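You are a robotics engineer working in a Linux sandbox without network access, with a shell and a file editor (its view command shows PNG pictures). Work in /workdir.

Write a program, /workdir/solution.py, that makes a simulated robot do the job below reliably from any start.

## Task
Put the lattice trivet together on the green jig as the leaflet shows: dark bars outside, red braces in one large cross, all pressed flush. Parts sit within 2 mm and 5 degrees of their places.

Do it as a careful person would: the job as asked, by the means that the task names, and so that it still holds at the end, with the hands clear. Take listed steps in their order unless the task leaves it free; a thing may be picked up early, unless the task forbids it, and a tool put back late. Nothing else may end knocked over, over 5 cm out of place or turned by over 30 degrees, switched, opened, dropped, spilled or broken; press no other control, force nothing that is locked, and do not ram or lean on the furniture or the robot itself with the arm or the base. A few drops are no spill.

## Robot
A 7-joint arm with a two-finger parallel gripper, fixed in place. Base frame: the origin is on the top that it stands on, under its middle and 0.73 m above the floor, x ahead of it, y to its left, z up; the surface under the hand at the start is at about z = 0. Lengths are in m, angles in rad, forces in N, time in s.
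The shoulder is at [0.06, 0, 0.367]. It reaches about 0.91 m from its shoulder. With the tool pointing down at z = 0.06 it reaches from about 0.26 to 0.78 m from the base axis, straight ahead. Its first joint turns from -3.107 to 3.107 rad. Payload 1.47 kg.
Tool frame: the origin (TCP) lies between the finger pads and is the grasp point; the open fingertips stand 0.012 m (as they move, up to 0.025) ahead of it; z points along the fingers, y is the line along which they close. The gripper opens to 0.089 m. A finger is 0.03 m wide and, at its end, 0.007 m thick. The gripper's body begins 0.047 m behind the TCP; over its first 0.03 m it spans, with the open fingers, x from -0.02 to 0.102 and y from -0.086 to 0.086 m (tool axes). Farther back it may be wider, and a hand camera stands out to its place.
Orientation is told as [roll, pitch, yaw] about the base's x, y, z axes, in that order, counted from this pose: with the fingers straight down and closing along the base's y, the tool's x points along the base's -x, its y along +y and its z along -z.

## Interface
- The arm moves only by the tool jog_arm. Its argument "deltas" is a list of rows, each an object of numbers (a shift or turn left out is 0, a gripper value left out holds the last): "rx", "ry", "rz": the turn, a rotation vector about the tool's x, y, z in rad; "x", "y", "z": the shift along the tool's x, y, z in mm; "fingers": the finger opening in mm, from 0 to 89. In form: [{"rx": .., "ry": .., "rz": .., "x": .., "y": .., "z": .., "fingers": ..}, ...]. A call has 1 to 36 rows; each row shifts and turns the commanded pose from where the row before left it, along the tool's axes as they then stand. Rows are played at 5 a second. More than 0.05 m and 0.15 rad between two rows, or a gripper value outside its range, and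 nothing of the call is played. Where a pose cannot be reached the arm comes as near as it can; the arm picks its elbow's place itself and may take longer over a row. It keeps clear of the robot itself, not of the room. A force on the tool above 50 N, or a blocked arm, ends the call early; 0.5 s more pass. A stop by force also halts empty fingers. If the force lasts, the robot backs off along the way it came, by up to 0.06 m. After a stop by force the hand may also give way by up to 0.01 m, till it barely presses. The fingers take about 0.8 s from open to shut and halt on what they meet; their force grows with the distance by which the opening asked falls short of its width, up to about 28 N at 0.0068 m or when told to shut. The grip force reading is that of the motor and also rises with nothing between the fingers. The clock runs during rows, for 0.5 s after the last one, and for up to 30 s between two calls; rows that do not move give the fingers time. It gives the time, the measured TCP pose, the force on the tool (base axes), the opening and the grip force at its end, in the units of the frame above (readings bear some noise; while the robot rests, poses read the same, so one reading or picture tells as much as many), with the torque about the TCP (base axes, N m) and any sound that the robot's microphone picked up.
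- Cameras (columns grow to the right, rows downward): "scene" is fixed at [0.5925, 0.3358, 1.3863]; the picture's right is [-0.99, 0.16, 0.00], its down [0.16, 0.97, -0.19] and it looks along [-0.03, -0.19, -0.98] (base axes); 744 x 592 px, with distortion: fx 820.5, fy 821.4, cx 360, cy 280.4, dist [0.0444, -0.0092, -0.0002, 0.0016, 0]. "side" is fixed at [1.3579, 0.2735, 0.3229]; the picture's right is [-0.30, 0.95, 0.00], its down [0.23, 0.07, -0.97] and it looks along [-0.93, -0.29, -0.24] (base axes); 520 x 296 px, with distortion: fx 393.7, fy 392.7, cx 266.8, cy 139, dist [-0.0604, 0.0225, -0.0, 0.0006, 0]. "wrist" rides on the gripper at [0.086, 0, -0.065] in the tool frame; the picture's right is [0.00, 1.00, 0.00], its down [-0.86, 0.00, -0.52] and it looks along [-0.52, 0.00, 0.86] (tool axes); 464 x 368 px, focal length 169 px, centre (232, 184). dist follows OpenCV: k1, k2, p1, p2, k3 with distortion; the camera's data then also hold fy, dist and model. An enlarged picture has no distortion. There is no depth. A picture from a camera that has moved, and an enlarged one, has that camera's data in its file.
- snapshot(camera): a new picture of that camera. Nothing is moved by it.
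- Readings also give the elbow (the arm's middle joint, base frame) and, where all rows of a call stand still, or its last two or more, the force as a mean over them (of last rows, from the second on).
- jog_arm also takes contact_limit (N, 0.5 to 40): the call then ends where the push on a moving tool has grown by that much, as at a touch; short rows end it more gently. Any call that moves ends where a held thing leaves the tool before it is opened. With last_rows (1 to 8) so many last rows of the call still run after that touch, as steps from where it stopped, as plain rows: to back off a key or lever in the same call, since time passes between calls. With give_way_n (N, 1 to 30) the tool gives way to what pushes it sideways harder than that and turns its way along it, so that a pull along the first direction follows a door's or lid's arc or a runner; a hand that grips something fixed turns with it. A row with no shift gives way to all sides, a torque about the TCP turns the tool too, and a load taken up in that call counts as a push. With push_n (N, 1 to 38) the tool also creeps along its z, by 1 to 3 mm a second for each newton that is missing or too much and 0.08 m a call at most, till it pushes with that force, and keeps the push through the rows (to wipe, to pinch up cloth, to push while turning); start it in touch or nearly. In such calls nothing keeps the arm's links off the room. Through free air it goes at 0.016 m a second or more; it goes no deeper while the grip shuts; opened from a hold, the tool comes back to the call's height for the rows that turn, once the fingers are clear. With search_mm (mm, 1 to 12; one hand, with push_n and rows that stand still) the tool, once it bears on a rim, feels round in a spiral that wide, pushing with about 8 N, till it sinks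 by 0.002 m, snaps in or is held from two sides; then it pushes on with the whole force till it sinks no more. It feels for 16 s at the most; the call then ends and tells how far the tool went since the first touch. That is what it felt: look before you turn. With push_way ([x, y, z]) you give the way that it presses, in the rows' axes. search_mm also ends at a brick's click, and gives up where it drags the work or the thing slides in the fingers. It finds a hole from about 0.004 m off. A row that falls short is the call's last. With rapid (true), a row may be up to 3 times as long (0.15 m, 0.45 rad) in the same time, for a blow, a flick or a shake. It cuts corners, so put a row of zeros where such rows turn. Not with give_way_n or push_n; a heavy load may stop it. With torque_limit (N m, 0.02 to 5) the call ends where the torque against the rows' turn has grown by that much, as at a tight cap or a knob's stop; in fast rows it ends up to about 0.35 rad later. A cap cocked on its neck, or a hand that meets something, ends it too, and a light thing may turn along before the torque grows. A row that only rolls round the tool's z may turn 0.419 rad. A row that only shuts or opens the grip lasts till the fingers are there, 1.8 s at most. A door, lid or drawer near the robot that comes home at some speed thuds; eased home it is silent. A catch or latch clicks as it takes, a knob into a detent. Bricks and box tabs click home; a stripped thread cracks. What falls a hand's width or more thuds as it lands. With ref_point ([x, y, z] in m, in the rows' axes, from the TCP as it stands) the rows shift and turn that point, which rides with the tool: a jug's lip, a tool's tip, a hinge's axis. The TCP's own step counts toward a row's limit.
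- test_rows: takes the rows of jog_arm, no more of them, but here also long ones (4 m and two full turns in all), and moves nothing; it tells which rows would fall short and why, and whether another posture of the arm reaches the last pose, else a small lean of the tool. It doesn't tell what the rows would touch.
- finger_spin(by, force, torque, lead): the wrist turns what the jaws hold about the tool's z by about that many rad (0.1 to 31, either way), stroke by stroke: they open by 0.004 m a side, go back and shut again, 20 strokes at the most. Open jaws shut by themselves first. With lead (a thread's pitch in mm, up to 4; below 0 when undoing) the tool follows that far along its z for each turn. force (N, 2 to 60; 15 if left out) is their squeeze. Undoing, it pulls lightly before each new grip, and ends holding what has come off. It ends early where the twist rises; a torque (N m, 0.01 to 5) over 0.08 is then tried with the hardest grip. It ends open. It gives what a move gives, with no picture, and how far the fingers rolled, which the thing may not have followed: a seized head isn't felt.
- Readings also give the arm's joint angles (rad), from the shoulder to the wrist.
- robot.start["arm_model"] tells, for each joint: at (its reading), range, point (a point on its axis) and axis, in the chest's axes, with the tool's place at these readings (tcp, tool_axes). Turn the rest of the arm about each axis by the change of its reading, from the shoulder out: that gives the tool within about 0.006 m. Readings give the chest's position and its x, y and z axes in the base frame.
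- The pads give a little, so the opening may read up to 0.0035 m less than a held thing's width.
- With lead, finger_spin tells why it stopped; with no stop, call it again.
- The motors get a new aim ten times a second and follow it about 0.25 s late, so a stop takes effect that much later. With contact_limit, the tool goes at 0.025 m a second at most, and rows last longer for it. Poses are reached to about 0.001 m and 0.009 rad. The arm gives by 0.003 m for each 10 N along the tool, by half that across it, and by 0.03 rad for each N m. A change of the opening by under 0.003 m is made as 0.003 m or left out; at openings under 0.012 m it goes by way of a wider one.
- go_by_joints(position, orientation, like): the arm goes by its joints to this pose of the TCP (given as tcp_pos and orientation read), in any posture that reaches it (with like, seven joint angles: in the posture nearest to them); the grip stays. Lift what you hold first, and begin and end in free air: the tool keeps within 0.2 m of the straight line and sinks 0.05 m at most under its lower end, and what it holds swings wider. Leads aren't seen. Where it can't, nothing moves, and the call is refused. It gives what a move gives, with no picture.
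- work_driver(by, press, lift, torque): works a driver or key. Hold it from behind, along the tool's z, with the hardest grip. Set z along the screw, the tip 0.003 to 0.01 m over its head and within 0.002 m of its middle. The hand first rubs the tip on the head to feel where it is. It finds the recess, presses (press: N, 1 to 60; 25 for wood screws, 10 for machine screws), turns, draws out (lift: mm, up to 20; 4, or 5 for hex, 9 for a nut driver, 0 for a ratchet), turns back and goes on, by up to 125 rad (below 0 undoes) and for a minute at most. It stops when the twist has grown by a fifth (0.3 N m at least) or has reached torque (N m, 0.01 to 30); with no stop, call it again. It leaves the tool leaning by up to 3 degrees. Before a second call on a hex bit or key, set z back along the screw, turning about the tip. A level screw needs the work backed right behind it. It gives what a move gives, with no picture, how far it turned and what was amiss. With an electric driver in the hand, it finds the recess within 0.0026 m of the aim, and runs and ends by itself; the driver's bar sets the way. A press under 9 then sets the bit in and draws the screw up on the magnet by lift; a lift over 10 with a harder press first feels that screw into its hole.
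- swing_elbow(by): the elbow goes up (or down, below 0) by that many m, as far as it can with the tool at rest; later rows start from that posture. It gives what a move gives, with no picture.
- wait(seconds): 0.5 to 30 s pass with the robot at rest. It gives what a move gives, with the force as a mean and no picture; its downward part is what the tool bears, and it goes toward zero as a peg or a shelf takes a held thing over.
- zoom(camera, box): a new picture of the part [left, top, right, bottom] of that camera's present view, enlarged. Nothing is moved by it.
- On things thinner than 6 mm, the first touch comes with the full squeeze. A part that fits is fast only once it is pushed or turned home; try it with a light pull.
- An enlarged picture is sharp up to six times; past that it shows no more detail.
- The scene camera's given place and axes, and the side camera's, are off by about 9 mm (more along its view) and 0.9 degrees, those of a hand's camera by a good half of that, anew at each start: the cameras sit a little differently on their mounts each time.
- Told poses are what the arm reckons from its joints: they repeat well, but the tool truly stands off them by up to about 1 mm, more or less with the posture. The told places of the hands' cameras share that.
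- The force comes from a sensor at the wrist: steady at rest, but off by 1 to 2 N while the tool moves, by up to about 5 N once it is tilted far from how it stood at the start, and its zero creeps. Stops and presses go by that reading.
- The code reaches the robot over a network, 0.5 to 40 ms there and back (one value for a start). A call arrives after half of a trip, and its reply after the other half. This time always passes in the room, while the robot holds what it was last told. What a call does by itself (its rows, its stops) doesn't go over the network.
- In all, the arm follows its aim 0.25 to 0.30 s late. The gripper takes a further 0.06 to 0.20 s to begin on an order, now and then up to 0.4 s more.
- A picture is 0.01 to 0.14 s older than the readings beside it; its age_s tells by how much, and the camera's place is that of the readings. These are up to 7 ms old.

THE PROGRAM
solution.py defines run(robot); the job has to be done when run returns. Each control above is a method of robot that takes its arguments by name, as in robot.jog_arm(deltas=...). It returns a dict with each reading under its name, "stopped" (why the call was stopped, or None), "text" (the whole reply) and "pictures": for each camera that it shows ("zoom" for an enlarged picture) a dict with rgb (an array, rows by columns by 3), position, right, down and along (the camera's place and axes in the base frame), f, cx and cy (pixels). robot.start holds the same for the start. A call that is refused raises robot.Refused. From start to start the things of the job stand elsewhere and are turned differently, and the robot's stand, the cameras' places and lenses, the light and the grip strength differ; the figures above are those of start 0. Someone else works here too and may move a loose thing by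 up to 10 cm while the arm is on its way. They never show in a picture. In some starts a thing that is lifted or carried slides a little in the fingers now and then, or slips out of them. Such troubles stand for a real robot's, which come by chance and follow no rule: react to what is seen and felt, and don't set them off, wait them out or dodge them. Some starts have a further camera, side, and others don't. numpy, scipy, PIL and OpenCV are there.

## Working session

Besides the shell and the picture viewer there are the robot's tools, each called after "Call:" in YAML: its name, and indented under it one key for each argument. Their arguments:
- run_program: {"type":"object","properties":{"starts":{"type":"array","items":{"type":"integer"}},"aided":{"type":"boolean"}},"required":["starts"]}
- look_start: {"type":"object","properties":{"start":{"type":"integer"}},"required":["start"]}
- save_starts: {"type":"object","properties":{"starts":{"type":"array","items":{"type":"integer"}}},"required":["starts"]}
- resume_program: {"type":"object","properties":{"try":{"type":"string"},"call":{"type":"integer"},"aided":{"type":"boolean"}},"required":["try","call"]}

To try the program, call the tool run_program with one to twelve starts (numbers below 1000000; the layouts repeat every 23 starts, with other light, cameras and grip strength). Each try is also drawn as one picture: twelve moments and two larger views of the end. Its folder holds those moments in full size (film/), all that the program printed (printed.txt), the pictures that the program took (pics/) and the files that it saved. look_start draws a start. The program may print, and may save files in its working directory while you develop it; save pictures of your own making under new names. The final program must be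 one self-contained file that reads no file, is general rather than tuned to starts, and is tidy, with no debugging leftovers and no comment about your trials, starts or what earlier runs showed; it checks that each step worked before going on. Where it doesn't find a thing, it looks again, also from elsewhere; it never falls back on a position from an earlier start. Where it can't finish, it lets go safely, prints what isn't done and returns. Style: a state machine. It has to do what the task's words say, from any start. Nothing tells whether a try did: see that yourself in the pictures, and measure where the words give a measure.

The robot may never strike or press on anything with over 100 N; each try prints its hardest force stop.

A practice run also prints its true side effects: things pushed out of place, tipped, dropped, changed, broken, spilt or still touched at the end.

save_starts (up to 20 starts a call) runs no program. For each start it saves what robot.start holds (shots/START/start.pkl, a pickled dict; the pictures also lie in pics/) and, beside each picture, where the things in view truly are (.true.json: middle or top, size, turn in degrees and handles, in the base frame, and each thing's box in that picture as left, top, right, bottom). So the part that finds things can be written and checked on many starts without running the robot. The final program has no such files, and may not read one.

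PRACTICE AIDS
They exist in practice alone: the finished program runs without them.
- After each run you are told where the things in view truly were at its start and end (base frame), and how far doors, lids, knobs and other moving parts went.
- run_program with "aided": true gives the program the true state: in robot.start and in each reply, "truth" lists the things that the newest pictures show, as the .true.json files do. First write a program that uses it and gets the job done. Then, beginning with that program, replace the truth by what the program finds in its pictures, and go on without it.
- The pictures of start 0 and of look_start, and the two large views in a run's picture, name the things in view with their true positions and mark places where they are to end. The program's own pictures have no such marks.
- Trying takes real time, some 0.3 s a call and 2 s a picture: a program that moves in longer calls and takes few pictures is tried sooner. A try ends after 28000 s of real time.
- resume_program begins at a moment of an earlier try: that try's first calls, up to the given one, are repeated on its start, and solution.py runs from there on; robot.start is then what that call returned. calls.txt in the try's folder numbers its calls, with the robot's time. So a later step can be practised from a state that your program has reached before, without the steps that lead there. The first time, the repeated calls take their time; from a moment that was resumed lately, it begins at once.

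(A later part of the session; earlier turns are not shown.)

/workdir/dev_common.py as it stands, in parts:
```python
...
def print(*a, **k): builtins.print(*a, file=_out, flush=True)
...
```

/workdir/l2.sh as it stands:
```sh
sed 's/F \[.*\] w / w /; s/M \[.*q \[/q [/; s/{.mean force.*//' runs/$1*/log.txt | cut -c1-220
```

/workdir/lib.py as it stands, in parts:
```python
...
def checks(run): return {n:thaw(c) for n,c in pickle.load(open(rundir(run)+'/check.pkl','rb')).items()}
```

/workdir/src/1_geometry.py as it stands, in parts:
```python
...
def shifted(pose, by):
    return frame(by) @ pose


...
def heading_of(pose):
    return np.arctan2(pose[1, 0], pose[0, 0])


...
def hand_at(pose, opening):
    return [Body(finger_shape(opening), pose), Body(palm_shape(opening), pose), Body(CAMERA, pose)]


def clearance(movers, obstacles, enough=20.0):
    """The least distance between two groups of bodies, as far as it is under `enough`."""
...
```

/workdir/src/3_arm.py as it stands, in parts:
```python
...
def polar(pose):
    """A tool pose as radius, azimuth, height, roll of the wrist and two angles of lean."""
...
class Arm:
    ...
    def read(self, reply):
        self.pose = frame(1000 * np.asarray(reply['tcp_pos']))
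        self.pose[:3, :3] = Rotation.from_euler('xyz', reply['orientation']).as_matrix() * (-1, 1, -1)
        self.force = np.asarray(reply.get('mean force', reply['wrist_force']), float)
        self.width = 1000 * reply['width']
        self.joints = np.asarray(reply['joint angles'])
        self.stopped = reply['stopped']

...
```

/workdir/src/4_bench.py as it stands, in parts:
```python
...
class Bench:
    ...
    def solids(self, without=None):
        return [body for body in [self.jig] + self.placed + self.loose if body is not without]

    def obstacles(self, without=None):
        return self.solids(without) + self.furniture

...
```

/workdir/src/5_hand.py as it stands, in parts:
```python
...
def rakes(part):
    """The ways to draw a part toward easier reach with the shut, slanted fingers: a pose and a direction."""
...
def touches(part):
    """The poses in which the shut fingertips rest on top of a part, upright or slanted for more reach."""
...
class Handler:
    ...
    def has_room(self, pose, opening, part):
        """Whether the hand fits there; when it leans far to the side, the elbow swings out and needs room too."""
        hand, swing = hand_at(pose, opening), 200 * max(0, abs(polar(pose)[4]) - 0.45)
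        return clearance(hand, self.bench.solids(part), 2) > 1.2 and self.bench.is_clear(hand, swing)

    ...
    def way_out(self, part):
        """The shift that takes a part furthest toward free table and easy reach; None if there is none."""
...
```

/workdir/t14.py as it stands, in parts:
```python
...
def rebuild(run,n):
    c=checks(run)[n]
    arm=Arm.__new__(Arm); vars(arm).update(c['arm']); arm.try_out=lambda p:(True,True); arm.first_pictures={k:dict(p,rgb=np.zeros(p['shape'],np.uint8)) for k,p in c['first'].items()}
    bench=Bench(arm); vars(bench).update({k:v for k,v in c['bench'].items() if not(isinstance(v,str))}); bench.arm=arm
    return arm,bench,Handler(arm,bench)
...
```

View /workdir/runs/036_start79/film.png

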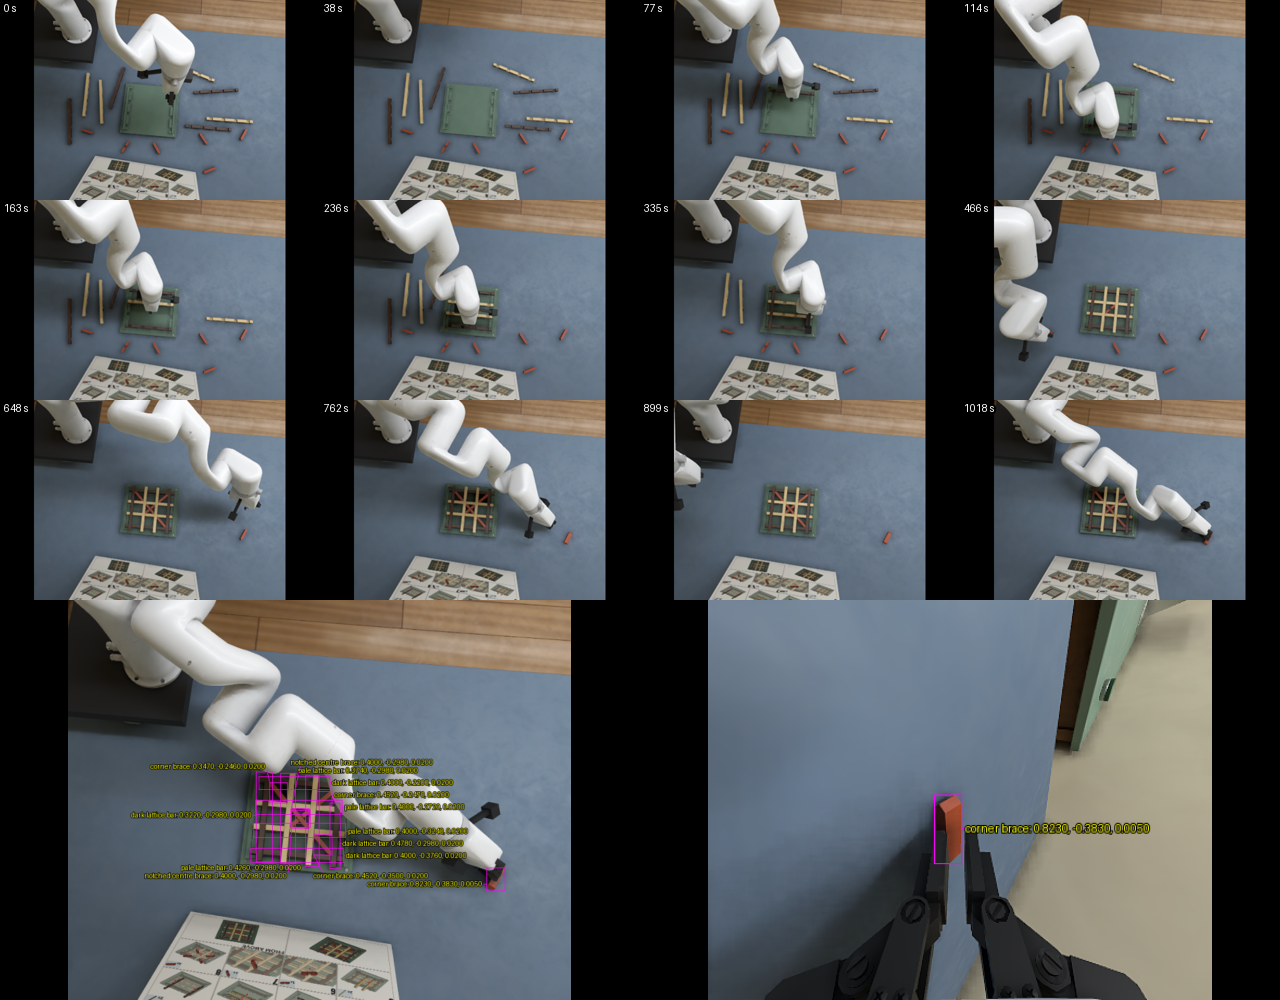

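```bash
cd /workdir && ./l2.sh 036_start79 | grep -A14 -B8 "did not arrive" | cut -c1-250; echo ======; ./l2.sh 036_start81 | awk '/STATE choose 1$/{f=1} f' | cut -c1-170 | head -56; echo =====; ./l2.sh 036_start74 | grep -B14 -A6 "#497" | cut -c1-200
```

```text
STATE roll_over 13
STATE take 13
STATE make_room 13
    drag [841.139  -0.462  29.934   1.571  -0.     -0.88 ] [-80.667  39.911   0.   ] [ 825.614 -381.476    4.072]
   #651 jog n11  [ 811.9 -376.1   51.8]  w 0.0 q [-0.5  1.6  0.   0.7 -0.3 -0.  -1.3] t 985.5  
   #652 jog n20 {'contact_limit': 3} [ 812.9 -376.1   28.6]  w 0.0 q [-0.5  1.8  0.1  0.4 -0.2  0.1 -1.5] t 989.8 stopped in row 19: touch 
   #653 jog n20 {'contact_limit': 12, 'push_n': 4, 'push_way': [np.float64(-6.128411839561217e-17), np.float64(-0.7707388788989697), np.float64(0.6371511441985805)]} [ 794.5 -367.1   22.7]  w 0.0 q [-0.4  2.   0.2 -0.1 -
   #654 jog n5  [ 795.6 -367.1   25. ]  w 0.0 q [-0.4  2.   0.2 -0.1 -0.2  0.3 -1.6] t 992.0  {'out of reach, approached as far as the arm can': 'row 1 (row 1: joint 2, 4 at its end (1 is at the shoulder); short by 0.009
Setback: the arm did not arrive (None).
STATE recover 13
   #655 jog n7  [ 796.6 -368.3   28.6]  w 0.0 q [-0.4  2.   0.2 -0.1 -0.2  0.3 -1.6] t 992.8  {'out of reach, approached as far as the arm can': 'row 1 (row 1: joint 2, 4 at its end (1 is at the shoulder); short by 0.011
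STATE survey 13
   #656 test would fall short: row 1, 2, 3, 4, 5, 6, 7, 8, 9, 10, 11, 12, 13, 14, 15, 16, 17, 18, 19, 20, 21, 22, 23, 24, 25, 26, 27 (row 1: joint 2, 4 at its end (1 is at the shoulder); short by 0.035 m and 0.087
   #657 test would fall short: row 1, 2, 3, 4, 5, 6, 7, 8, 9, 10, 11, 12, 13, 14, 15, 16, 17, 18, 19, 20, 21, 22, 23, 24, 25, 26, 27, 28, 29, 30, 31, 32, 33, 34 (row 1: joint 2, 4 at its end (1 is at the shoulder)
Setback: there is no free way.
STATE recover 13
   #658 jog n3  [ 797.5 -367.8   31.3]  w 0.0 q [-0.4  2.   0.2 -0.1 -0.2  0.3 -1.6] t 993.5  {'out of reach, approached as far as the arm can': 'row 1 (row 1: joint 2, 4 at its end (1 is at the shoulder); short by 0.012
STATE survey 13
   #659 test would fall short: row 1, 2, 3, 4, 5, 6, 7, 8, 9, 10, 11, 12, 13, 14, 15, 16, 17, 18 (row 1: joint 2, 4 at its end (1 is at the shoulder); short by 0.033 m and 0.087 rad; another posture of the arm rea
   #660 test would fall short: row 1, 2, 3, 4, 5, 6, 7, 8, 9, 10, 11, 12, 13, 14, 15 (row 1: joint 2, 4 at its end (1 is at the shoulder); short by 0.039 m and 0.052 rad; another posture of the arm reaches the las
   #661 test would fall short: row 14, 15, 16, 17, 18, 19, 20, 21, 22, 23, 24, 25, 26, 27, 28 (row 14: joint 2, 4 at its end (1 is at the shoulder); short by 0.039 m and 0.052 rad; another posture of the arm reach
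   #662 test would fall short: row 1, 2, 3, 4, 5, 6, 7, 8, 9, 10, 11, 12, 13, 27, 28, 29, 30, 31, 32 (row 1: joint 2, 4 at its end (1 is at the shoulder); short by 0.037 m and 0.07 rad; another posture of the arm 
   #663 test would fall short: row 1, 3, 4, 5, 6, 7, 8, 9, 10, 11, 12, 13, 14, 15, 16, 17, 18, 19, 20 (row 1: joint 2, 4 at its end (1 is at the shoulder); short by 0.007 m and 0.0 rad; another posture of the arm 
======
STATE choose 1
CHECKPOINT 73
STATE inspect 1
   #75 jog n15  [ 690.2 -291.8   56.2]  w 24.0 q [-0.4  1.  -0.   1.7  0.1 -0.1 -0.2] t 97.7  
    refit light 0.61 0.074 1.0 [-1.174 -1.929  0.684]
    refit light 0.63 0.001 1.0 [-0.852 -0.382  0.797]
    id dark [ 784.  -369.6    6.1] [0.169 0.295 0.029 0.201]
STATE choose 1
   #80 jog n18  [406.7 -96.8 350.5]  w 24.0 q [-0.2 -0.4 -0.1  2.4 -0.   1.2  0. ] t 103.7  
   #81 go_ n0  [406.1 -97.6 350.3]  w 24.0 q [-0.3 -0.4 -0.   2.4 -0.   1.2  0. ] t 104.6  
CHECKPOINT 81
STATE inspect 1
   #83 jog n19  [ 275.8 -445.7   92.3]  w 24.0 q [-0.8  0.5 -0.3  2.1  0.3  0.5  1. ] t 109.3  
STATE choose 1
CHECKPOINT 86
STATE inspect 1
   #88 jog n7  [ 180.3 -360.2   92.5]  w 24.0 q [-0.8  0.3 -0.4  2.6  0.3  0.3  0.8] t 112.1  
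    id dark [ 188.9 -357.6    6.7] [0.948 0.93  0.954 0.954]
   #93 jog n28  [ 206.9 -351.1   92. ]  w 24.0 q [-1.4  0.2  0.2  2.6 -0.1  0.3 -1.9] t 119.9  
    id dark [ 198.8 -352.     6.7] [0.618 0.621 0.606 0.598]
STATE choose 1
CHECKPOINT 96
STATE rescue 1
   #98 jog n16  [  66.  -479.3  197.7]  w 24.0 q [-1.4  0.2 -0.2  2.2  0.1  0.7 -0.9] t 125.3  
   #101 jog n14  [ 293.5 -226.7  197.8]  w 24.0 q [-1.  -0.3  0.3  2.7  0.1  0.7 -0.1] t 128.9  
   #104 jog n12  [  11.1 -342.9  197.5]  w 24.0 q [-1.5 -0.2 -0.2  2.7 -0.1  0.7 -0.1] t 132.0  
    stray 36478 481.68960000000004
    id dark [ 121.2 -436.5   29.2] [0.256 0.319 0.257 0.334 0.253 0.262 0.268 0.267]
    stray at [ 121.106 -435.056   26.815] 0.0013459682762891685 [ 119.385 -434.499   30.571] [-0.082  0.2   -0.976] 0.25308256443732907
   #107 jog n9  [ 170.4 -431.9  110.3]  w 24.0 q [-1.3  0.3 -0.   2.3  0.   0.5 -0. ] t 137.2  
   #110 jog n13  [  78.6 -304.4   76.9]  w 24.0 q [-1.7  0.6  0.1  3.1 -0.1 -1.1 -0.3] t 140.6  
   #113 jog n13  [  84.3 -456.9  117.2]  w 24.0 q [-1.5  0.3  0.   2.3 -0.   0.5 -0.2] t 143.9  
    stray 40683 481.68960000000004
    id dark [  59.7 -446.9   26.6] [0.462 0.473 0.485 0.488 0.481 0.477 0.473 0.49 ]
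    stray at [  70.393 -444.289   26.252] -0.006436338076031871 [  55.56  -446.626   27.016] [0.015 0.052 0.999] 0.46242847704061485
    off 566.2142780198241
STATE take 1
   #116 jog n13  [  60.4 -443.9   88.1]  w 24.0 q [-1.7  0.4  0.1  2.4 -0.2  0.4 -1.2] t 149.9  
    grasp [445.794  -1.573  53.853   1.411  -0.024  -0.049] 24 [-3.    -1.402 26.887]
    refit dark 0.17 0.558 0.0 [ 5.891 -1.044 -0.125]
Setback: the part is not where it was.
STATE recover 1
   #119 jog n4  [  59.9 -444.3  110.4]  w 24.0 q [-1.8  0.3  0.2  2.4 -0.2  0.4 -1.2] t 151.5  
STATE choose 1
CHECKPOINT 119
STATE rescue 1
   #121 jog n10  [-100.3 -536.5  217.4]  w 24.0 q [-1.9  0.4  0.   1.8 -0.   0.9 -0.9] t 154.2  
   #124 jog n12  [  73.4 -284.7  214.5]  w 24.0 q [-1.7 -0.5  0.2  2.8  0.1  0.8 -1.4] t 157.4  
   #127 jog n12  [  19.9 -620.1  214.4]  w 24.0 q [-1.7  0.6  0.1  1.5 -0.1  1.  -1.4] t 160.5  
    stray 9964 481.68960000000004
    id dark [  60.3 -464.5   25.2] [0.328 0.374 0.367 0.401 0.328 0.366 0.307 0.418]
    stray at [  54.395 -466.618   23.477] 0.0003107674150075105 [  54.464 -466.099   16.517] [ 0.055 -0.996  0.065] 0.3065684590499961
   #130 jog n10  [  73.8 -469.3  100.2]  w 24.0 q [-1.8  0.4  0.3  2.2 -0.3  0.5 -2.1] t 165.7  
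   #133 jog n18  [ -48.6 -535.1   82.4]  w 24.0 q [-1.8  0.6  0.1  2.2  0.2  0.1 -1.2] t 170.1  
   #136 jog n18  [  15.1 -441.7  102.2]  w 24.0 q [-1.1  0.4 -0.5  2.3  0.4  0.5  0.4] t 174.4  
    stray 20662 481.68960000000004
=====
    id red [ 433.8 -186.1    4.9] [0.013 0.233 0.07  0.249 0.051 0.261]
STATE choose 9
CHECKPOINT 487
STATE inspect 9
   #489 jog n21  [ 407.2 -573.    94.1]  w 24.0 q [-0.8  1.  -0.4  1.2  0.4  1.   0.7] t 718.7  
    id red [ 465.9 -689.9    5. ] [0.061 0.279 0.113 0.304 0.01  0.24 ]
STATE choose 9
CHECKPOINT 491
STATE take 9
   #493 jog n22  [ 431.  -675.7   55.8]  w 68.4 q [-1.2  1.3  0.2  1.   0.3  0.6 -1.1] t 724.6  
    grasp [784.207  -1.055  27.886   0.66    0.319  -0.411] 68 [-0.    18.737 19.978]
    refit red 1.0 0.036 1.0 [-0.17  -0.354  0.869]
   #495 jog n11  [ 438.9 -680.3   43.1]  w 68.4 q [-1.2  1.4  0.2  0.9  0.3  0.6 -1.1] t 727.5  
   #496 jog n10 {'contact_limit': 6} [ 446.4 -683.    28.8]  w 68.4 q [-1.2  1.4  0.2  0.7  0.3  0.6 -1. ] t 730.0  
   #497 jog n1  [ 445.3 -683.3   28.7]  w 0.0 q [-1.2  1.4  0.2  0.7  0.3  0.6 -1. ] t 731.3 stopped in row 1: the force on the tool passed its limit at 50 N (the readings are from after the stop); th
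   #498 jog n4  [ 445.3 -683.2   29.4]  w 67.9 q [-1.2  1.4  0.2  0.7  0.3  0.6 -1. ] t 733.2  
   #499 jog n6  [ 429.9 -677.    59.4]  w 67.9 q [-1.3  1.3  0.2  1.   0.3  0.6 -1.1] t 735.0  
Setback: the fingers did not close on the part.
STATE recover 9
   #500 jog n6  [ 430.2 -677.2  110.8]  w 67.9 q [-1.3  1.1  0.2  1.1  0.3  0.6 -1. ] t 736.8  
STATE survey 9
```

View /workdir/runs/036_start81/film.png

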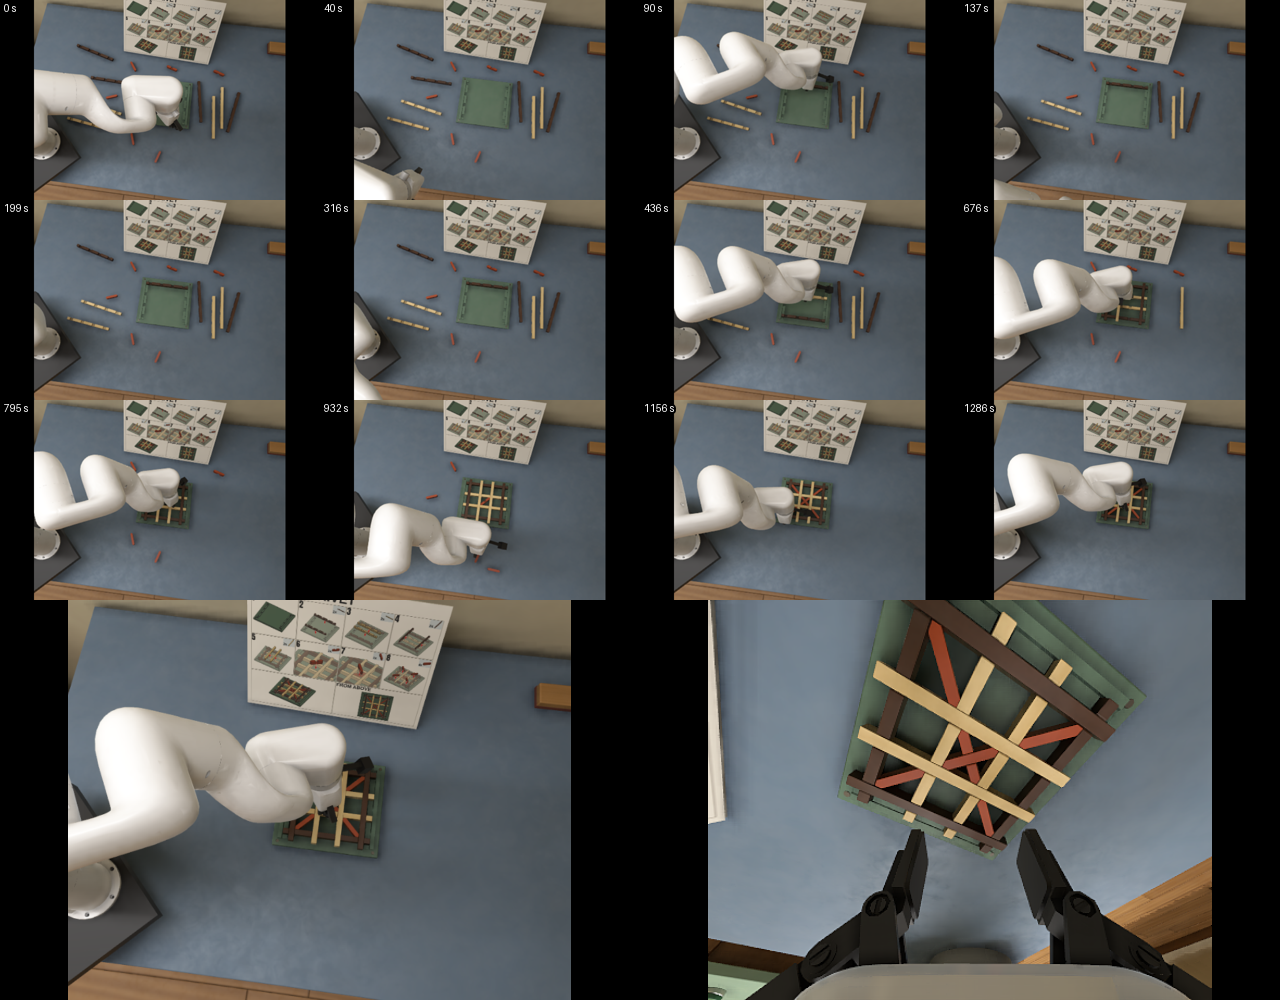

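```bash
cd /workdir && cat src/2_vision.py; cat show.py; cat lib.py
```

```text
# ---------------------------------------------------------------- vision

SWELL, CREASE = 0.05, 0.25
BARE = ('table', 'green')
TABLE_TINT = np.exp([-0.135, 0.0, 0.135])
RED_KEY, GREEN_KEY = np.array([1.0, -1.0, 0.0]), np.array([0.0, 1.0, -1.0])


def told_camera_pose(picture):
    pose = np.eye(4)
    axes = np.c_[picture['right'], picture['down'], picture['along']]
    pose[:3, :3] = Rotation.from_matrix(axes).as_matrix()
    pose[:3, 3] = 1000 * np.asarray(picture['position'])
    return pose


def white_balance(rgb):
    """Gains that give the blue table top its usual tint."""
    pixels = cv2.blur(rgb.astype(np.float32), (5, 5)).reshape(-1, 3) + 4
    pixels = pixels[pixels[:, 1] > 50]
    blueness = np.log(pixels[:, 2] / pixels[:, 0]) + np.log(pixels[:, 2] / pixels[:, 1])
    table = np.median(pixels[blueness > np.percentile(blueness, 95) - 0.12], axis=0)
    return TABLE_TINT * table[1] / table


class View:
    """A picture with its camera; `carrier` is the pose that the camera is mounted on."""

    def __init__(self, picture, gains, carrier, mount, hand=()):
        self.raw, self.gains = picture['rgb'], gains
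        self.f = picture['f']
        self.centre = np.array([picture['cx'], picture['cy']]) - 0.5
        self.size = np.array(self.raw.shape[1::-1])
        self.carrier, self.mount, self.hand = carrier, mount, list(hand)

    @cached_property
    def rgb(self):
        return (self.raw * self.gains).astype(np.float32)

    @property
    def pose(self):
        return self.carrier @ self.mount

    @property
    def eye(self):
        return self.pose[:3, 3]

    def project(self, points):
        local = apply(inverse(self.pose), points)
        return self.centre + self.f * local[..., :2] / np.maximum(local[..., 2:], 1)

    def rays(self, pixels):
        rays = np.c_[(pixels - self.centre) / self.f, np.ones(len(pixels))] @ self.pose[:3, :3].T
        return rays / norm(rays)[:, None]

    def holds(self, points, border=4):
        pixels = self.project(points)
        return ((pixels > border) & (pixels < self.size - border)).all(-1)

    def sees(self, points, hidden=()):
        return self.holds(points) & (cast(self.hand + list(hidden), self.eye, points - self.eye)[0] > 1)

    def cover(self, bodies):
        """The pixels that the bodies take up."""
        mask = np.zeros(self.size[::-1], np.uint8)
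        for body in bodies:
            for solid in body.shape.solids:
                corners = apply(body.pose, solid.reshape(-1, 3))
                corners = corners[(corners - self.eye) @ self.pose[:3, 2] > 10]
                if len(corners) > 2:
                    hull = cv2.convexHull(np.round(16 * self.project(corners)).astype(np.int32))
                    cv2.fillConvexPoly(mask, hull, 1, shift=4)
        return mask > 0

    @cached_property
    def masks(self):
        """The pixels of each colour, by the logarithms of red and blue over green."""
        rgb = cv2.GaussianBlur(self.rgb, (0, 0), 0.9) + 3
        r, b = np.log(rgb[..., 0] / rgb[..., 1]), np.log(rgb[..., 2] / rgb[..., 1])
        blue = (r < -0.03) & (b > 0.03)
        bright = rgb[..., 1] / (np.median(rgb[blue, 1]) if blue.mean() > 0.02 else 105.0)
        green = (r + 0.4 * b < -0.15) & (b < -0.03) & (bright > 0.2)
        red = (r > 0.33) & (r + 0.55 * b > 0.29)
        shaded = (bright < 0.65) & (b > -0.18)
        return {'green': green, 'red': red,
                'table': (r + 0.4 * b < -0.03) & (r < 0.01) & ((b > 0.03) | shaded) & (bright > 0.22) & ~green,
                'white': (np.abs(r - 0.02) < 0.08) & (np.abs(b + 0.02) < 0.09) & (bright > 0.7),
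                'light': (b < -0.18) & (r > 0) & (r + 0.4 * b < 0.065) & (bright > 0.3),
                'dark': (r > 0.05) & (r + 0.6 * b > 0.025) & ~red & (bright < 1.25) & (rgb[..., 0] > 18)}

    def from_above(self, mask, grid, hidden=()):
        """A mask of this picture, read off at the points of a grid."""
        if hidden:
            mask = mask & ~cv2.dilate(self.cover(hidden).astype(np.uint8), np.ones((3, 3))).astype(bool)
        pixels = self.project(grid).astype(np.float32)
        return cv2.remap(mask.astype(np.float32), pixels, None, cv2.INTER_LINEAR) > 0.5


def share(views, points, colours, hidden=()):
    """Of the points that are in view, the share that shows one of the colours; nan if few are."""
    seen, shown = np.zeros((2, len(points)), bool)
    for view in views:
        here = view.sees(points, hidden)
        columns, rows = np.round(view.project(points[here])).astype(int).T
        shown[here] |= np.any([view.masks[colour][rows, columns] for colour in colours], axis=0)
        seen |= here
    return shown[seen].mean() if seen.mean() > 0.3 else np.nan


def ground_grid(middle, reach, step, z):
    steps = np.arange(-reach, reach, step)
    x, y = np.meshgrid(middle[0] + steps, middle[1] + steps)
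    return np.dstack([x, y, np.full_like(x, z)])


def best_rectangle(points, length, width, cell, headings):
    """The rectangle that holds most points: its middle, its heading and the count."""
    best = (None, None, -1)
    for heading in headings:
        axes = level(0, 0, 0, heading)[:2, :2]
        local = points @ axes
        low = local.min(0) - cell
        cells = np.round((local - low) / cell).astype(int)
        counts = np.zeros(cells.max(0) + 2, np.float32)
        np.add.at(counts, tuple(cells.T), 1)
        window = (int(width / cell) | 1, int(length / cell) | 1)
        sums = cv2.boxFilter(counts, -1, window, normalize=False, borderType=cv2.BORDER_CONSTANT)
        sums = cv2.GaussianBlur(sums, (0, 0), 1.5)
        if sums.max() > best[2]:
            peak = np.array(np.unravel_index(sums.argmax(), sums.shape))
            best = (axes @ (low + cell * peak), heading, sums.max())
    return best


def find_parts(views, colour, middle, reach, z, furniture, hidden):
    """Rough poses of the bars or braces of one colour that lie about a place."""
    cell = 1.5
    length = (PLAIN_BRACE if colour == 'red' else BAR).size[0]
    grid = ground_grid(middle, reach, cell, z)
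    mask = np.any([v.from_above(v.masks[colour], grid, v.hand + furniture + hidden) for v in views], axis=0)
    mask = cv2.morphologyEx(mask.astype(np.uint8), cv2.MORPH_OPEN, np.ones((3, 3)))
    count, labels = cv2.connectedComponents(cv2.dilate(mask, np.ones((11, 11))))
    least, found = 5.5 * length / cell ** 2, []
    for label in range(1, count):
        points = grid[(labels == label) & (mask > 0)][:, :2]
        while least < len(points) < 25 * least:
            place, heading, filled = best_rectangle(points, length, 14, cell, np.radians(np.arange(0, 180, 2)))
            along, across = np.abs((points - place) @ level(0, 0, 0, heading)[:2, :2]).T
            own = (along < length / 2 + 12) & (across < 13)
            if filled < least:
                break
            (x, y), sides, angle = cv2.minAreaRect(points[own].astype(np.float32))
            pose = level(x, y, z, np.radians(angle + 90 * (sides[1] > sides[0])))
            beside = np.array(list(product(np.linspace(-0.5, 0.5, 7) * length, range(16, 41, 6), [0])))
            bare = [share(views, apply(pose, side * beside), BARE, furniture) for side in (-1, 1)]
            if max(sides) > 0.6 * length and not np.less(bare, 0.25).any() and np.greater(bare, 0.4).any():
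                found.append(pose)
            points = points[~own]
    return found


def find_jig(view, z):
    """The jig's rough pose, from the largest green patch of its size."""
    grid = ground_grid(SHOULDER, 1000, 2.5, z)
    mask = view.from_above(view.masks['green'], grid, view.hand).astype(np.uint8)
    count, labels = cv2.connectedComponents(cv2.morphologyEx(mask, cv2.MORPH_OPEN, np.ones((5, 5))))
    for label in sorted(range(1, count), key=lambda k: -(labels == k).sum()):
        (x, y), sides, angle = cv2.minAreaRect(grid[labels == label][:, :2].astype(np.float32))
        if np.all(np.abs(np.sort(sides) - np.sort(PLATE[:2])) < 40):
            return level(x, y, z, np.radians(angle + 90 * (sides[1] > sides[0])))
    return None


def find_leaflet(views, jig, z):
    """The leaflet's pose, from the line beside the jig where the table gives way to white paper."""
    cell = 2.5
    grid = ground_grid(jig.place, 560, cell, z)
    paper, table = (np.any([v.from_above(v.masks[colour], grid, v.hand) for v in views], axis=0)
                    for colour in ('white', 'table'))
    paper &= ~table
    best = (0, None)
    for side, skew in product((0, np.pi), np.radians(np.arange(-14, 14.1, 1))):
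        base = level(*jig.place[:2], z, heading_of(jig.pose) + side + skew)
        x, y = np.meshgrid(np.arange(-400, 400, cell), np.arange(110, 400, cell))
        spots = (apply(base, np.dstack([x, y, 0 * x])) - grid[0, 0])[..., :2].astype(np.float32) / cell
        white, blue = (cv2.blur(cv2.remap(m.astype(np.float32), spots, None, cv2.INTER_LINEAR), (1, 3))
                       for m in (paper, table))
        edge = cv2.blur(white[4:] * blue[:-4], (int(LEAFLET_WIDTH / cell), 1), borderType=cv2.BORDER_CONSTANT)
        row, column = np.unravel_index(edge.argmax(), edge.shape)
        if edge.max() > best[0]:
            best = (edge.max(), base @ frame((x[0, column], y[row + 2, 0], 0)))
    return Body(LEAFLET, best[1]) if best[0] > 0.55 else None


def trace_edges(view, body, others, reach, outline_only):
    """Look across each visible edge of a body for steps in the picture.

    Gives the edge points, the directions in which they are measured, the side on which the body
    lies (0 at a crease), and for each point the three clearest steps: their offsets and strengths.
    """
    eye, bodies = view.eye, [body] + others + view.hand
    points = apply(body.pose, body.shape.points)
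    tangents = body.shape.tangents @ body.pose[:3, :3].T
    across = np.cross(points - eye, tangents)
    keep = view.holds(points, 5 - 4 * reach * outline_only) & (norm(across) > 0.3 * norm(points - eye))
    points, tangents, across = points[keep], tangents[keep], across[keep] / norm(across[keep])[:, None]
    if len(points) == 0:
        return None
    depth = norm(points - eye)
    (run_a, normal_a, hit_a), (run_b, normal_b, hit_b) = (
        cast(bodies, eye, (points + side * across - eye) / depth[:, None]) for side in (0.03, -0.03))
    unlike = [other.colour == 'green' or body.colour == 'red' != other.colour for other in others]
    unlike = np.array([False] + unlike + [False] * len(view.hand) + [True])
    outline = ((hit_a == 0) & unlike[hit_b]) | ((hit_b == 0) & unlike[hit_a])
    inward = np.where(hit_a != hit_b, np.where(hit_a == 0, 1, -1), np.sign(run_b - run_a) * (np.abs(run_a - run_b) > 2))
    crease = (normal_a * normal_b).sum(1) < 0.95
    keep = (np.abs(np.minimum(run_a, run_b) - depth) < 0.3) & (outline if outline_only else crease | (inward != 0))
    if not keep.any():
        return None
    points, tangents, across, outline, inward = (a[keep] for a in (points, tangents, across, outline, inward))
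    cut = body.shape.rounding * np.minimum(np.abs(across @ body.pose[:3, :3]).sum(1) - 1, 0.41)
    points = points + across * (inward * cut)[:, None]

    pixel = np.median(depth[keep]) / view.f
    count = int(np.ceil(reach / pixel)) + 3
    offsets = pixel * np.arange(-count, count + 1)
    spots = (points[:, None, None] + tangents[:, None, None] * np.linspace(-1, 1, 5)[:, None, None]
             + across[:, None, None] * offsets[:, None])
    pixels = view.project(spots).astype(np.float32).reshape(len(points), -1, 2)
    strips = cv2.remap(view.rgb, pixels, None, cv2.INTER_LINEAR, borderMode=cv2.BORDER_REPLICATE)
    slope = gaussian_filter1d(strips.reshape(len(points), 5, -1, 3).mean(1), 1.0, axis=1, order=1)
    key = GREEN_KEY if body.colour == 'green' else RED_KEY
    strength = np.where(outline[:, None], inward[:, None] * (slope @ key), 0.5 * norm(slope))

    before, here, after = strength[:, 1:-3], strength[:, 2:-2], strength[:, 3:-1]
    peaks = np.where((here >= before) & (here > after) & (here > 0.9), here, 0)
    exact = offsets[2:-2] + 0.5 * pixel * (before - after) / np.minimum(before - 2 * here + after, -1e-6)
    order = np.argsort(-peaks, axis=1)[:, :3]
    return points, across, inward, np.take_along_axis(exact, order, 1), np.take_along_axis(peaks, order, 1)


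def twist_rows(pose, points, directions):
    """How points move along their directions when a pose shifts and turns about its own axes."""
    directions = directions @ pose[:3, :3]
    return np.c_[directions, np.cross(apply(inverse(pose), points), directions)]


def fit(views, bodies, others, spread, reaches, mount_spread=None):
    """Move the bodies as one till their edges lie on those in the pictures.

    `spread` tells how far their pose may be off, as shifts and turns about the axes
    of the first; `reaches` how far to search in each pass. With `mount_spread` the
    camera's mount is fitted too. Gives the share of edge points that found an edge.
    """
    prior = 1 / np.maximum(np.r_[spread, mount_spread or np.zeros(6), SWELL], 1e-5) ** 2
    total, support = np.zeros(13), 0.0
    for reach in reaches:
        rows, offsets, strengths = [], [], []
        for view, body in product(views, bodies):
            traced = trace_edges(view, body, [b for b in bodies if b is not body] + others, reach, reach > 1.3)
            if traced:
                points, across, inward, offset, strength = traced
                rows.append(np.c_[twist_rows(bodies[0].pose, points, across),
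                                  -twist_rows(view.pose, points, across), inward])
                offsets.append(offset)
                strengths.append(strength)
        if sum(map(len, rows)) < 12:
            return 0.0
        rows, offsets, strengths = np.vstack(rows), np.vstack(offsets), np.vstack(strengths)
        index, change, total[12] = np.arange(len(rows)), np.zeros(13), 0.0
        trust = np.where(rows[:, 12], 1.0, CREASE) * min(1, 60 / len(rows)) / 0.15 ** 2
        for width in reach * np.array([0.8, 0.6, 0.45, 0.35, 0.25, 0.2]):
            misses = offsets - (rows @ change)[:, None]
            choice = (np.sqrt(strengths) / (1 + (misses / width) ** 2)).argmax(1)
            miss, seen = misses[index, choice], strengths[index, choice] > 0
            weight = trust * seen / (1 + (miss / width) ** 2) ** 2
            change += np.linalg.solve((rows.T * weight) @ rows + np.diag(prior),
                                      rows.T @ (weight * miss) - prior * (total + change))
        support = np.mean(seen & (np.abs(miss) < max(0.45, reach / 3)))
        total += change
        motion = bodies[0].pose @ frame(change[:3], change[3:6]) @ inverse(bodies[0].pose)
        for body in bodies:
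            body.pose = motion @ body.pose
        for view in views:
            view.mount = view.mount @ frame(change[6:9], change[9:12])
    return support


def end_support(views, part, others):
    """The share of a part's end edges that show where they should; long edges tell nothing of a shift along it."""
    found = []
    for traced in filter(None, (trace_edges(view, part, others, 1.0, True) for view in views)):
        points, across, _, _, strength = traced
        at_end = np.abs(apply(inverse(part.pose), points)[:, 0]) > part.shape.size[0] / 2 - 5
        found += list(strength[at_end & (np.abs(across @ part.pose[:3, 0]) > 0.3), 0] > 0)
    return np.mean(found) if len(found) > 2 else 1.0


def mismatch(views, body, others):
    """The area about a body where its colour and its outline disagree, as a share of its own."""
    wrong = area = 0.0
    for view in views:
        own, scale = view.cover([body]), norm(body.place - view.eye) / view.f
        near = cv2.dilate(own.astype(np.uint8), np.ones((2 * int(2.5 / scale) + 1,) * 2)) > 0
        free, coloured = ~view.cover(view.hand), view.masks[body.colour]
        in_front = [other for other in others if other.colour != 'green' and other.place[2] > body.place[2] - 5]
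        missing = own & ~coloured & (view.masks['table'] | view.masks['green'] | ~view.cover(in_front))
        spare = near & ~own & coloured & ~view.cover([other for other in others if other.colour == body.colour])
        differs = ((missing | spare) & free).astype(np.uint8)
        wrong += cv2.morphologyEx(differs, cv2.MORPH_OPEN, np.ones((3, 3))).sum() * scale ** 2
        area += (own & free).sum() * scale ** 2
    return wrong / area if area > 60 else 1.0


def lying_spread(pose, shift, turn):
    """A spread for `fit` that lets a part slide and turn on what it lies on."""
    upright = np.abs(pose[2, :3])
    return np.r_[shift * (1 - upright) + 0.5 * upright, 0.003 * (1 - upright) + turn * upright]


def readings(views, rough, others, ground=None):
    """Each shape and side up that a part may have, fitted to the views and rated; the best first.

    Without a `ground` to lie on, the part may be propped up on other things.
    """
    rated = []
    for shape, quarters in product((PLAIN_BRACE, NOTCHED_BRACE) if rough.colour == 'red' else (BAR,),
                                   np.arange(0, 4, 0.5) if ground is None else range(4)):
        if shape is PLAIN_BRACE and quarters >= 2:
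            continue
        pose = rough.flat @ frame(turn=(quarters * np.pi / 2, 0, 0))
        if ground is None:
            spread = (8, 5, 5, 0.2, 10 / shape.size[0], 10 / shape.size[0])
        else:
            pose[2, 3] = ground + shape.size[2 - quarters % 2] / 2
            spread = lying_spread(pose, 8, 0.1)
        part = Body(shape, pose, rough.colour)
        support = fit(views, [part], others, spread, (8, 5, 3, 1.5, 1, 0.8))
        rated.append((mismatch(views, part, others) + 0.15 * (1 - support), part))
    print('    id', part.colour, part.place.round(1), np.array([r[0] for r in rated]))  # DEV
    return sorted(rated, key=lambda entry: entry[0])


def identify(views, rough, others, ground):
    """Tell a lying part's shape and which side is up. Gives the fitted part, or None if it is unclear."""
    (best, part), (second, _) = readings(views, rough, others, ground)[:2]
    part.known = True
    return part if best < 0.13 and second - best > 0.018 else None


def find_stray(views, rough, others, ground):
    """A part that may lie on other things, from the space that shows its colour from all sides."""
    cell, length = 2.5, rough.shape.size[0]
    grid = np.vstack([ground_grid(rough.place, 200, cell, ground + z) for z in np.arange(2, 58, cell)])
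    alike = [other for other in others if other.colour == rough.colour]
    coloured = np.all([view.from_above(view.masks[rough.colour], grid) for view in views], axis=0)
    unexplained = np.sum([view.from_above(view.masks[rough.colour], grid, alike) for view in views], axis=0)
    points = grid[coloured & (unexplained >= 2)]
    least = 0.2 * rough.shape.size.prod() / cell ** 3
    print('    stray', len(points), least)  # DEV
    if len(points) < least:
        return None
    place, heading, _ = best_rectangle(points[:, :2], length, 14, cell, np.radians(np.arange(0, 180, 3)))
    base = level(*place, 0, heading)
    along, across, z = apply(inverse(base), points).T
    own = (np.abs(along) < length / 2 + 8) & (np.abs(across) < 11)
    if own.sum() < least or np.ptp(along[own]) < 0.6 * length:
        return None
    middle = np.percentile(along[own], (2, 98)).mean()
    (yaw, rise), (aside, height) = np.polyfit(along[own] - middle, np.c_[across, z][own], 1)
    pose = base @ level(middle, aside, height, np.arctan(yaw)) @ frame(turn=(0, -np.arctan(rise), 0))
    wrong, part = readings(views, rough.at(pose), others)[0]
    print('    stray at', pose[:3, 3], rise, part.place, part.pose[2, :3], wrong)  # DEV
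    return part if wrong < 0.5 else None
exec(open('/workdir/lib.py').read())
V=load(sys.argv[1]); idx=eval(sys.argv[4])
mont([bgr(V[i],f'{i} #{V[i].n}') for i in idx],'/workdir/pics/a.png',int(sys.argv[2]),float(sys.argv[3]))
import glob,pickle,time,sys
exec(''.join(open(f).read() for f in sorted(glob.glob('/workdir/src/[1-8]_*.py'))))
from mont import mont
np.set_printoptions(precision=3,suppress=True,linewidth=170)
def draw(view,bodies,others=(),text=''):
    im=np.clip(view.rgb[:,:,::-1],0,255).astype(np.uint8).copy()
    for b in bodies:
        t=trace_edges(view,b,[o for o in list(bodies)+list(others) if o is not b],1.0,False)
        if t:
            for p in view.project(t[0]): cv2.circle(im,tuple(np.round(p*16).astype(int)),14,(0,255,255),-1,shift=4)
    cv2.putText(im,text,(3,14),0,0.5,(255,255,255),1); return im
def load(run):
    d=f'/workdir/runs/{run}'; d=d if glob.glob(d) else sorted(glob.glob(d+'*'))[0]; V=[]
    for p in pickle.load(open(d+'/log.pkl','rb')):
        p['rgb']=cv2.imdecode(p['jpg'],1); T=p['carrier']
        hand=[Body(finger_shape(p['w'],1.5),T),Body(palm_shape(p['w']),T)] if p['cam']=='wrist' else []
        v=View(p,p['gains'],T,p['mount'],hand); v.n=p['n']; v.cam=p['cam']; v.info=p; V.append(v)
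    return V
def bgr(v,text=''):
    im=np.clip(v.rgb[:,:,::-1],0,255).astype(np.uint8).copy(); cv2.putText(im,text,(3,14),0,0.5,(0,255,255),1); return im
SH=globals()
def thaw(o):
    if isinstance(o, tuple) and o and o[0] in ('@shape','@body'): return SH[o[1]] if o[0] == '@shape' else Body(thaw(o[1]), *o[2:])
    if isinstance(o, list): return [thaw(x) for x in o]
    if isinstance(o, dict): return {k: thaw(x) for k, x in o.items()}
    return o
def rundir(run): return sorted(glob.glob(f'/workdir/runs/{run}*'))[0]
def checks(run): return {n:thaw(c) for n,c in pickle.load(open(rundir(run)+'/check.pkl','rb')).items()}
```

```bash
cd /workdir && grep -h -A2 "    stray [0-9]" runs/0[23][0-9]*/log.txt | grep "stray" | awk '/stray at/{printf "%s/%.0f w%.2f; ", n, l, $NF} !/stray at/{n=$2; l=$3}' | fold -w 200; echo; cat > t30.py <<'E'
exec(open('t14.py').read().split("if __name__")[0])
C=checks('036_start69'); print(list(C))
arm,bench,h=rebuild('036_start69',405) if 405 in C else rebuild('036_start69',[n for n in C if n>400][0])
part=[p for p in bench.loose if p.colour=='dark'][0]; print(part.place,part.known,np.degrees(heading_of(part.pose)),part.quarters)
K=list(rakes(part)); print(len(K),'rakes')
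for k,w in K[:40:2]: print(polar(k), round(clearance(hand_at(k,0),bench.furniture[:1],100),1), round(clearance(hand_at(k,0),bench.solids(part),100),1), h.has_room(k,0,part))
print('way',h.way_out(part)); T=list(touches(part)); print(len(T),sum(h.has_room(shifted(t,(0,0,1)),0,part) for t in T))
print('clear', clearance([part],bench.obstacles(part),100))
E
python3 t30.py
```

```text
1906/482 w0.28; 2733/482 w0.14; 5390/482 w0.06; 1575/482 w0.18; 2302/482 w0.08; 1657/482 w0.04; 617/114 w0.05; 800/114 w0.04; 738/114 w0.25; 781/114 w0.12; 608/114 w0.02; 785/114 w0.03; 4065/114 w0.03
; 743/114 w0.05; 1515/482 w0.29; 4156/482 w0.12; 3879/482 w0.07; 2590/482 w0.09; 2235/482 w0.08; 3132/482 w0.10; 775/114 w0.16; 694/114 w0.18; 666/114 w0.02; 10124/482 w0.02; 5250/482 w0.03; 7565/482 
w0.01; 2598/482 w0.08; 2724/482 w0.02; 2223/482 w0.05; 820/114 w0.11; 850/114 w0.06; 1150/114 w0.06; 906/114 w0.18; 3558/114 w0.03; 942/114 w0.05; 995/114 w0.13; 1015/114 w0.13; 969/114 w0.15; 3578/11
4 w0.04; 950/114 w0.13; 1086/114 w0.14; 1208/114 w0.04; 703/114 w0.04; 2152/482 w0.13; 3171/482 w0.02; 3020/482 w0.02; 523/114 w0.07; 839/114 w0.15; 1157/114 w0.08; 636/114 w0.21; 904/114 w0.03; 979/1
14 w0.04; 427/114 w0.19; 199/114 w0.32; 480/114 w0.23; 226/114 w0.44; 402/114 w0.26; 224/114 w0.31; 490/114 w0.24; 2418/482 w0.07; 3759/482 w0.06; 698/114 w0.13; 751/114 w0.09; 768/114 w0.21; 810/114 
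w0.19; 737/114 w0.23; 775/114 w0.14; 822/114 w0.12; 760/114 w0.19; 826/114 w0.15; 731/114 w0.21; 796/114 w0.14; 763/114 w0.13; 775/114 w0.22; 888/114 w0.11; 1985/114 w0.20; 751/114 w0.13; 1015/114 w0.
02; 1020/114 w0.03; 743/114 w0.02; 668/114 w0.12; 428/114 w0.10; 657/114 w0.10; 694/114 w0.07; 705/114 w0.05; 499/114 w0.21; 782/114 w0.09; 639/114 w0.12; 596/114 w0.06; 987/114 w0.09; 988/114 w0.09; 
698/114 w0.12; 429/114 w0.04; 895/114 w0.08; 1204/114 w0.06; 618/114 w0.07; 694/114 w0.10; 365/114 w0.07; 662/114 w0.03; 879/114 w0.04; 545/114 w0.14; 245/114 w0.42; 839/114 w0.17; 606/114 w0.09; 709/
114 w0.08; 746/114 w0.07; 361/114 w0.47; 604/114 w0.15; 210/114 w0.08; 1009/114 w0.09; 1712/114 w0.04; 633/114 w0.19; 711/114 w0.15; 838/114 w0.19; 1693/114 w0.07; 2144/114 w0.02; 1664/114 w0.07; 1720
/114 w0.05; 1672/114 w0.06; 2145/114 w0.02; 1723/114 w0.06; 2098/114 w0.06; 1731/114 w0.06; 1713/114 w0.04; 726/114 w0.10; 552/114 w0.06; 1955/482 w0.29; 7319/482 w0.36; 1736/482 w0.32; 1866/482 w0.29
; 3479/482 w0.06; 4043/482 w0.04; 638/114 w0.11; 651/114 w0.10; 577/114 w0.15; 696/114 w0.07; 404/114 w0.06; 835/114 w0.04; 591/114 w0.08; 892/114 w0.04; 564/114 w0.13; 557/114 w0.17; 461/114 w0.08; 4
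57/114 w0.08; 1922/114 w0.07; 439/114 w0.03; 3832/114 w0.10; 679/114 w0.17; 1686/114 w0.13; 1099/114 w0.09; 2616/114 w0.02; 642/114 w0.05; 890/114 w0.07; 2855/114 w0.04; 2474/114 w0.02; 2233/114 w0.04
; 711/114 w0.07; 2297/114 w0.05; 2863/114 w0.04; 855/114 w0.07; 1226/114 w0.06; 725/114 w0.08; 553/114 w0.10; 938/114 w0.12; 627/114 w0.10; 587/114 w0.12; 669/114 w0.17; 2312/114 w0.20; 2283/114 w0.16
; 725/114 w0.11; 236/114 w0.12; 1799/114 w0.03; 952/114 w0.07; 980/114 w0.12; 634/114 w0.07; 705/114 w0.09; 668/114 w0.07; 675/114 w0.11; 704/114 w0.03; 743/114 w0.05; 696/114 w0.03; 2367/114 w0.11; 2
354/114 w0.06; 644/114 w0.05; 736/114 w0.05; 839/114 w0.08; 958/114 w0.07; 886/114 w0.09; 1096/114 w0.06; 1116/114 w0.06; 666/114 w0.04; 776/114 w0.06; 3713/114 w0.02; 1899/114 w0.14; 763/114 w0.14; 2
292/114 w0.07; 714/114 w0.06; 864/114 w0.11; 432/114 w0.09; 352/114 w0.06; 846/114 w0.06; 1020/114 w0.02; 1246/114 w0.06; 1024/114 w0.02; 1354/114 w0.05; 1125/114 w0.08; 2823/482 w0.06; 2840/482 w0.08
; 438/114 w0.15; 537/114 w0.11; 826/114 w0.17; 1124/114 w0.10; 706/114 w0.15; 784/114 w0.08; 679/114 w0.13; 750/114 w0.14; 713/114 w0.12; 759/114 w0.09; 711/114 w0.13; 768/114 w0.08; 705/114 w0.13; 79
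3/114 w0.12; 723/114 w0.12; 789/114 w0.06; 747/114 w0.14; 1195/114 w0.29; 999/114 w0.11; 1160/114 w0.06; 757/114 w0.15; 705/114 w0.13; 1586/482 w0.34; 1919/482 w0.33; 2792/482 w0.09; 2879/482 w0.03; 3
284/482 w0.02; 7777/482 w0.01; 402/114 w0.04; 511/114 w0.03; 851/114 w0.05; 911/114 w0.04; 657/114 w0.15; 634/114 w0.14; 650/114 w0.15; 614/114 w0.17; 619/114 w0.06; 790/114 w0.06; 2761/482 w0.06; 287
8/482 w0.07; 505/114 w0.21; 635/114 w0.11; 589/114 w0.12; 604/114 w0.09; 759/114 w0.10; 884/114 w0.11; 903/114 w0.11; 1005/114 w0.07; 3152/482 w0.11; 3130/482 w0.04; 560/114 w0.19; 746/114 w0.12; 573/
114 w0.16; 716/114 w0.08; 829/114 w0.10; 974/114 w0.08; 763/114 w0.11; 737/114 w0.09; 756/114 w0.12; 1903/114 w0.14; 686/114 w0.07; 661/114 w0.07; 704/114 w0.08; 755/114 w0.10; 606/114 w0.04; 657/114 
w0.05; 380/114 w0.06; 529/114 w0.02; 765/114 w0.10; 754/114 w0.13; 896/114 w0.06; 929/114 w0.06; 1577/114 w0.04; 1542/114 w0.03; 394/114 w0.05; 560/114 w0.05; 612/114 w0.17; 725/114 w0.14; 671/114 w0.
11; 949/114 w0.08; 662/114 w0.16; 733/114 w0.09; 2310/482 w0.26; 2694/482 w0.17; 642/114 w0.19; 735/114 w0.15; 599/114 w0.21; 614/114 w0.12; 756/114 w0.15; 878/114 w0.09; 1158/114 w0.14; 1035/114 w0.1
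4; 904/114 w0.06; 1040/114 w0.05; 1105/114 w0.08; 943/114 w0.09; 757/114 w0.15; 807/114 w0.08; 750/114 w0.08; 861/114 w0.05; 705/114 w0.10; 1031/114 w0.07; 684/114 w0.10; 653/114 w0.05; 569/482 w0.15;
 1214/482 w0.20; 1451/482 w0.25; 2438/482 w0.18; 7538/482 w0.07; 3067/482 w0.07; 3126/482 w0.17; 9221/482 w0.09; 696/114 w0.05; 731/114 w0.03; 2661/482 w0.13; 7759/482 w0.03; 2807/482 w0.07; 3110/482 
w0.09; 3008/482 w0.02; 3011/482 w0.05; 7482/482 w0.07; 3128/482 w0.06; 603/114 w0.13; 659/114 w0.15; 3418/482 w0.06; 3134/482 w0.06; 36478/482 w0.25; 40683/482 w0.46; 9964/482 w0.31; 20662/482 w0.39; 
72655/482 w0.15; 35247/482 w0.41; 58846/482 w0.21; 55043/482 w0.47; 131692/482 w0.16; 29568/482 w0.47; 78906/482 w0.15; 27479/482 w0.35; 
[33, 38, 46, 62, 70, 88, 113, 121, 139, 166, 171, 176, 201, 206, 211, 236, 261, 266, 281, 287, 292, 309, 348, 388, 406, 413, 418, 425, 430, 437, 473, 479, 484, 491, 496, 503, 508, 515, 530, 535, 542, 547, 554, 559, 566, 572, 577, 584, 589, 596, 601, 608, 644, 650]
[155.053 121.753   6.017] True 95.57794754820345 1
324 rakes
[150.198   0.938  31.342   0.73    0.462   0.414] 1.3 66.8 False
[145.476   0.913  30.731   0.674   0.624   0.222] 1.5 76.2 False
[154.443   0.966  30.724   0.782   0.291   0.595] -4.2 56.0 False
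[151.564   0.928  30.051   0.74    0.554   0.506] 12.3 55.4 True
[146.827   0.903  29.502   0.666   0.719   0.31 ] 11.8 67.4 False
[155.716   0.957  29.495   0.81    0.376   0.687] 5.0 46.4 False
[152.628   0.921  28.379   0.747   0.645   0.598] 16.7 46.6 True
[147.873   0.896  27.902   0.654   0.814   0.396] 17.4 54.0 True
[156.703   0.95   27.895   0.837   0.459   0.78 ] 12.2 37.8 True
[129.393   0.783  31.357   0.885   0.392   0.48 ] 3.7 76.9 False
[125.325   0.748  30.746   0.839   0.579   0.321] 4.4 84.3 False
[132.948   0.82   30.74    0.928   0.201   0.631] -2.9 64.8 False
[130.976   0.773  30.066   0.895   0.469   0.585] 8.5 64.4 False
[126.891   0.739  29.517   0.83    0.658   0.423] 7.2 72.7 False
[134.425   0.811  29.511   0.956   0.272   0.734] 7.9 54.7 False
[132.206   0.766  28.395   0.902   0.545   0.691] 8.5 54.3 False
[128.101   0.732  27.918   0.818   0.739   0.524] 8.3 57.6 False
[135.567   0.803  27.911   0.983   0.341   0.839] 10.5 44.9 False
[173.714   1.054  31.326   0.614   0.506   0.358] -0.8 56.7 False
[168.582   1.035  30.715   0.552   0.646   0.144] -0.5 65.2 False
way [57.153 69.524  0.   ]
400 0
clear 24.31391503557957
```

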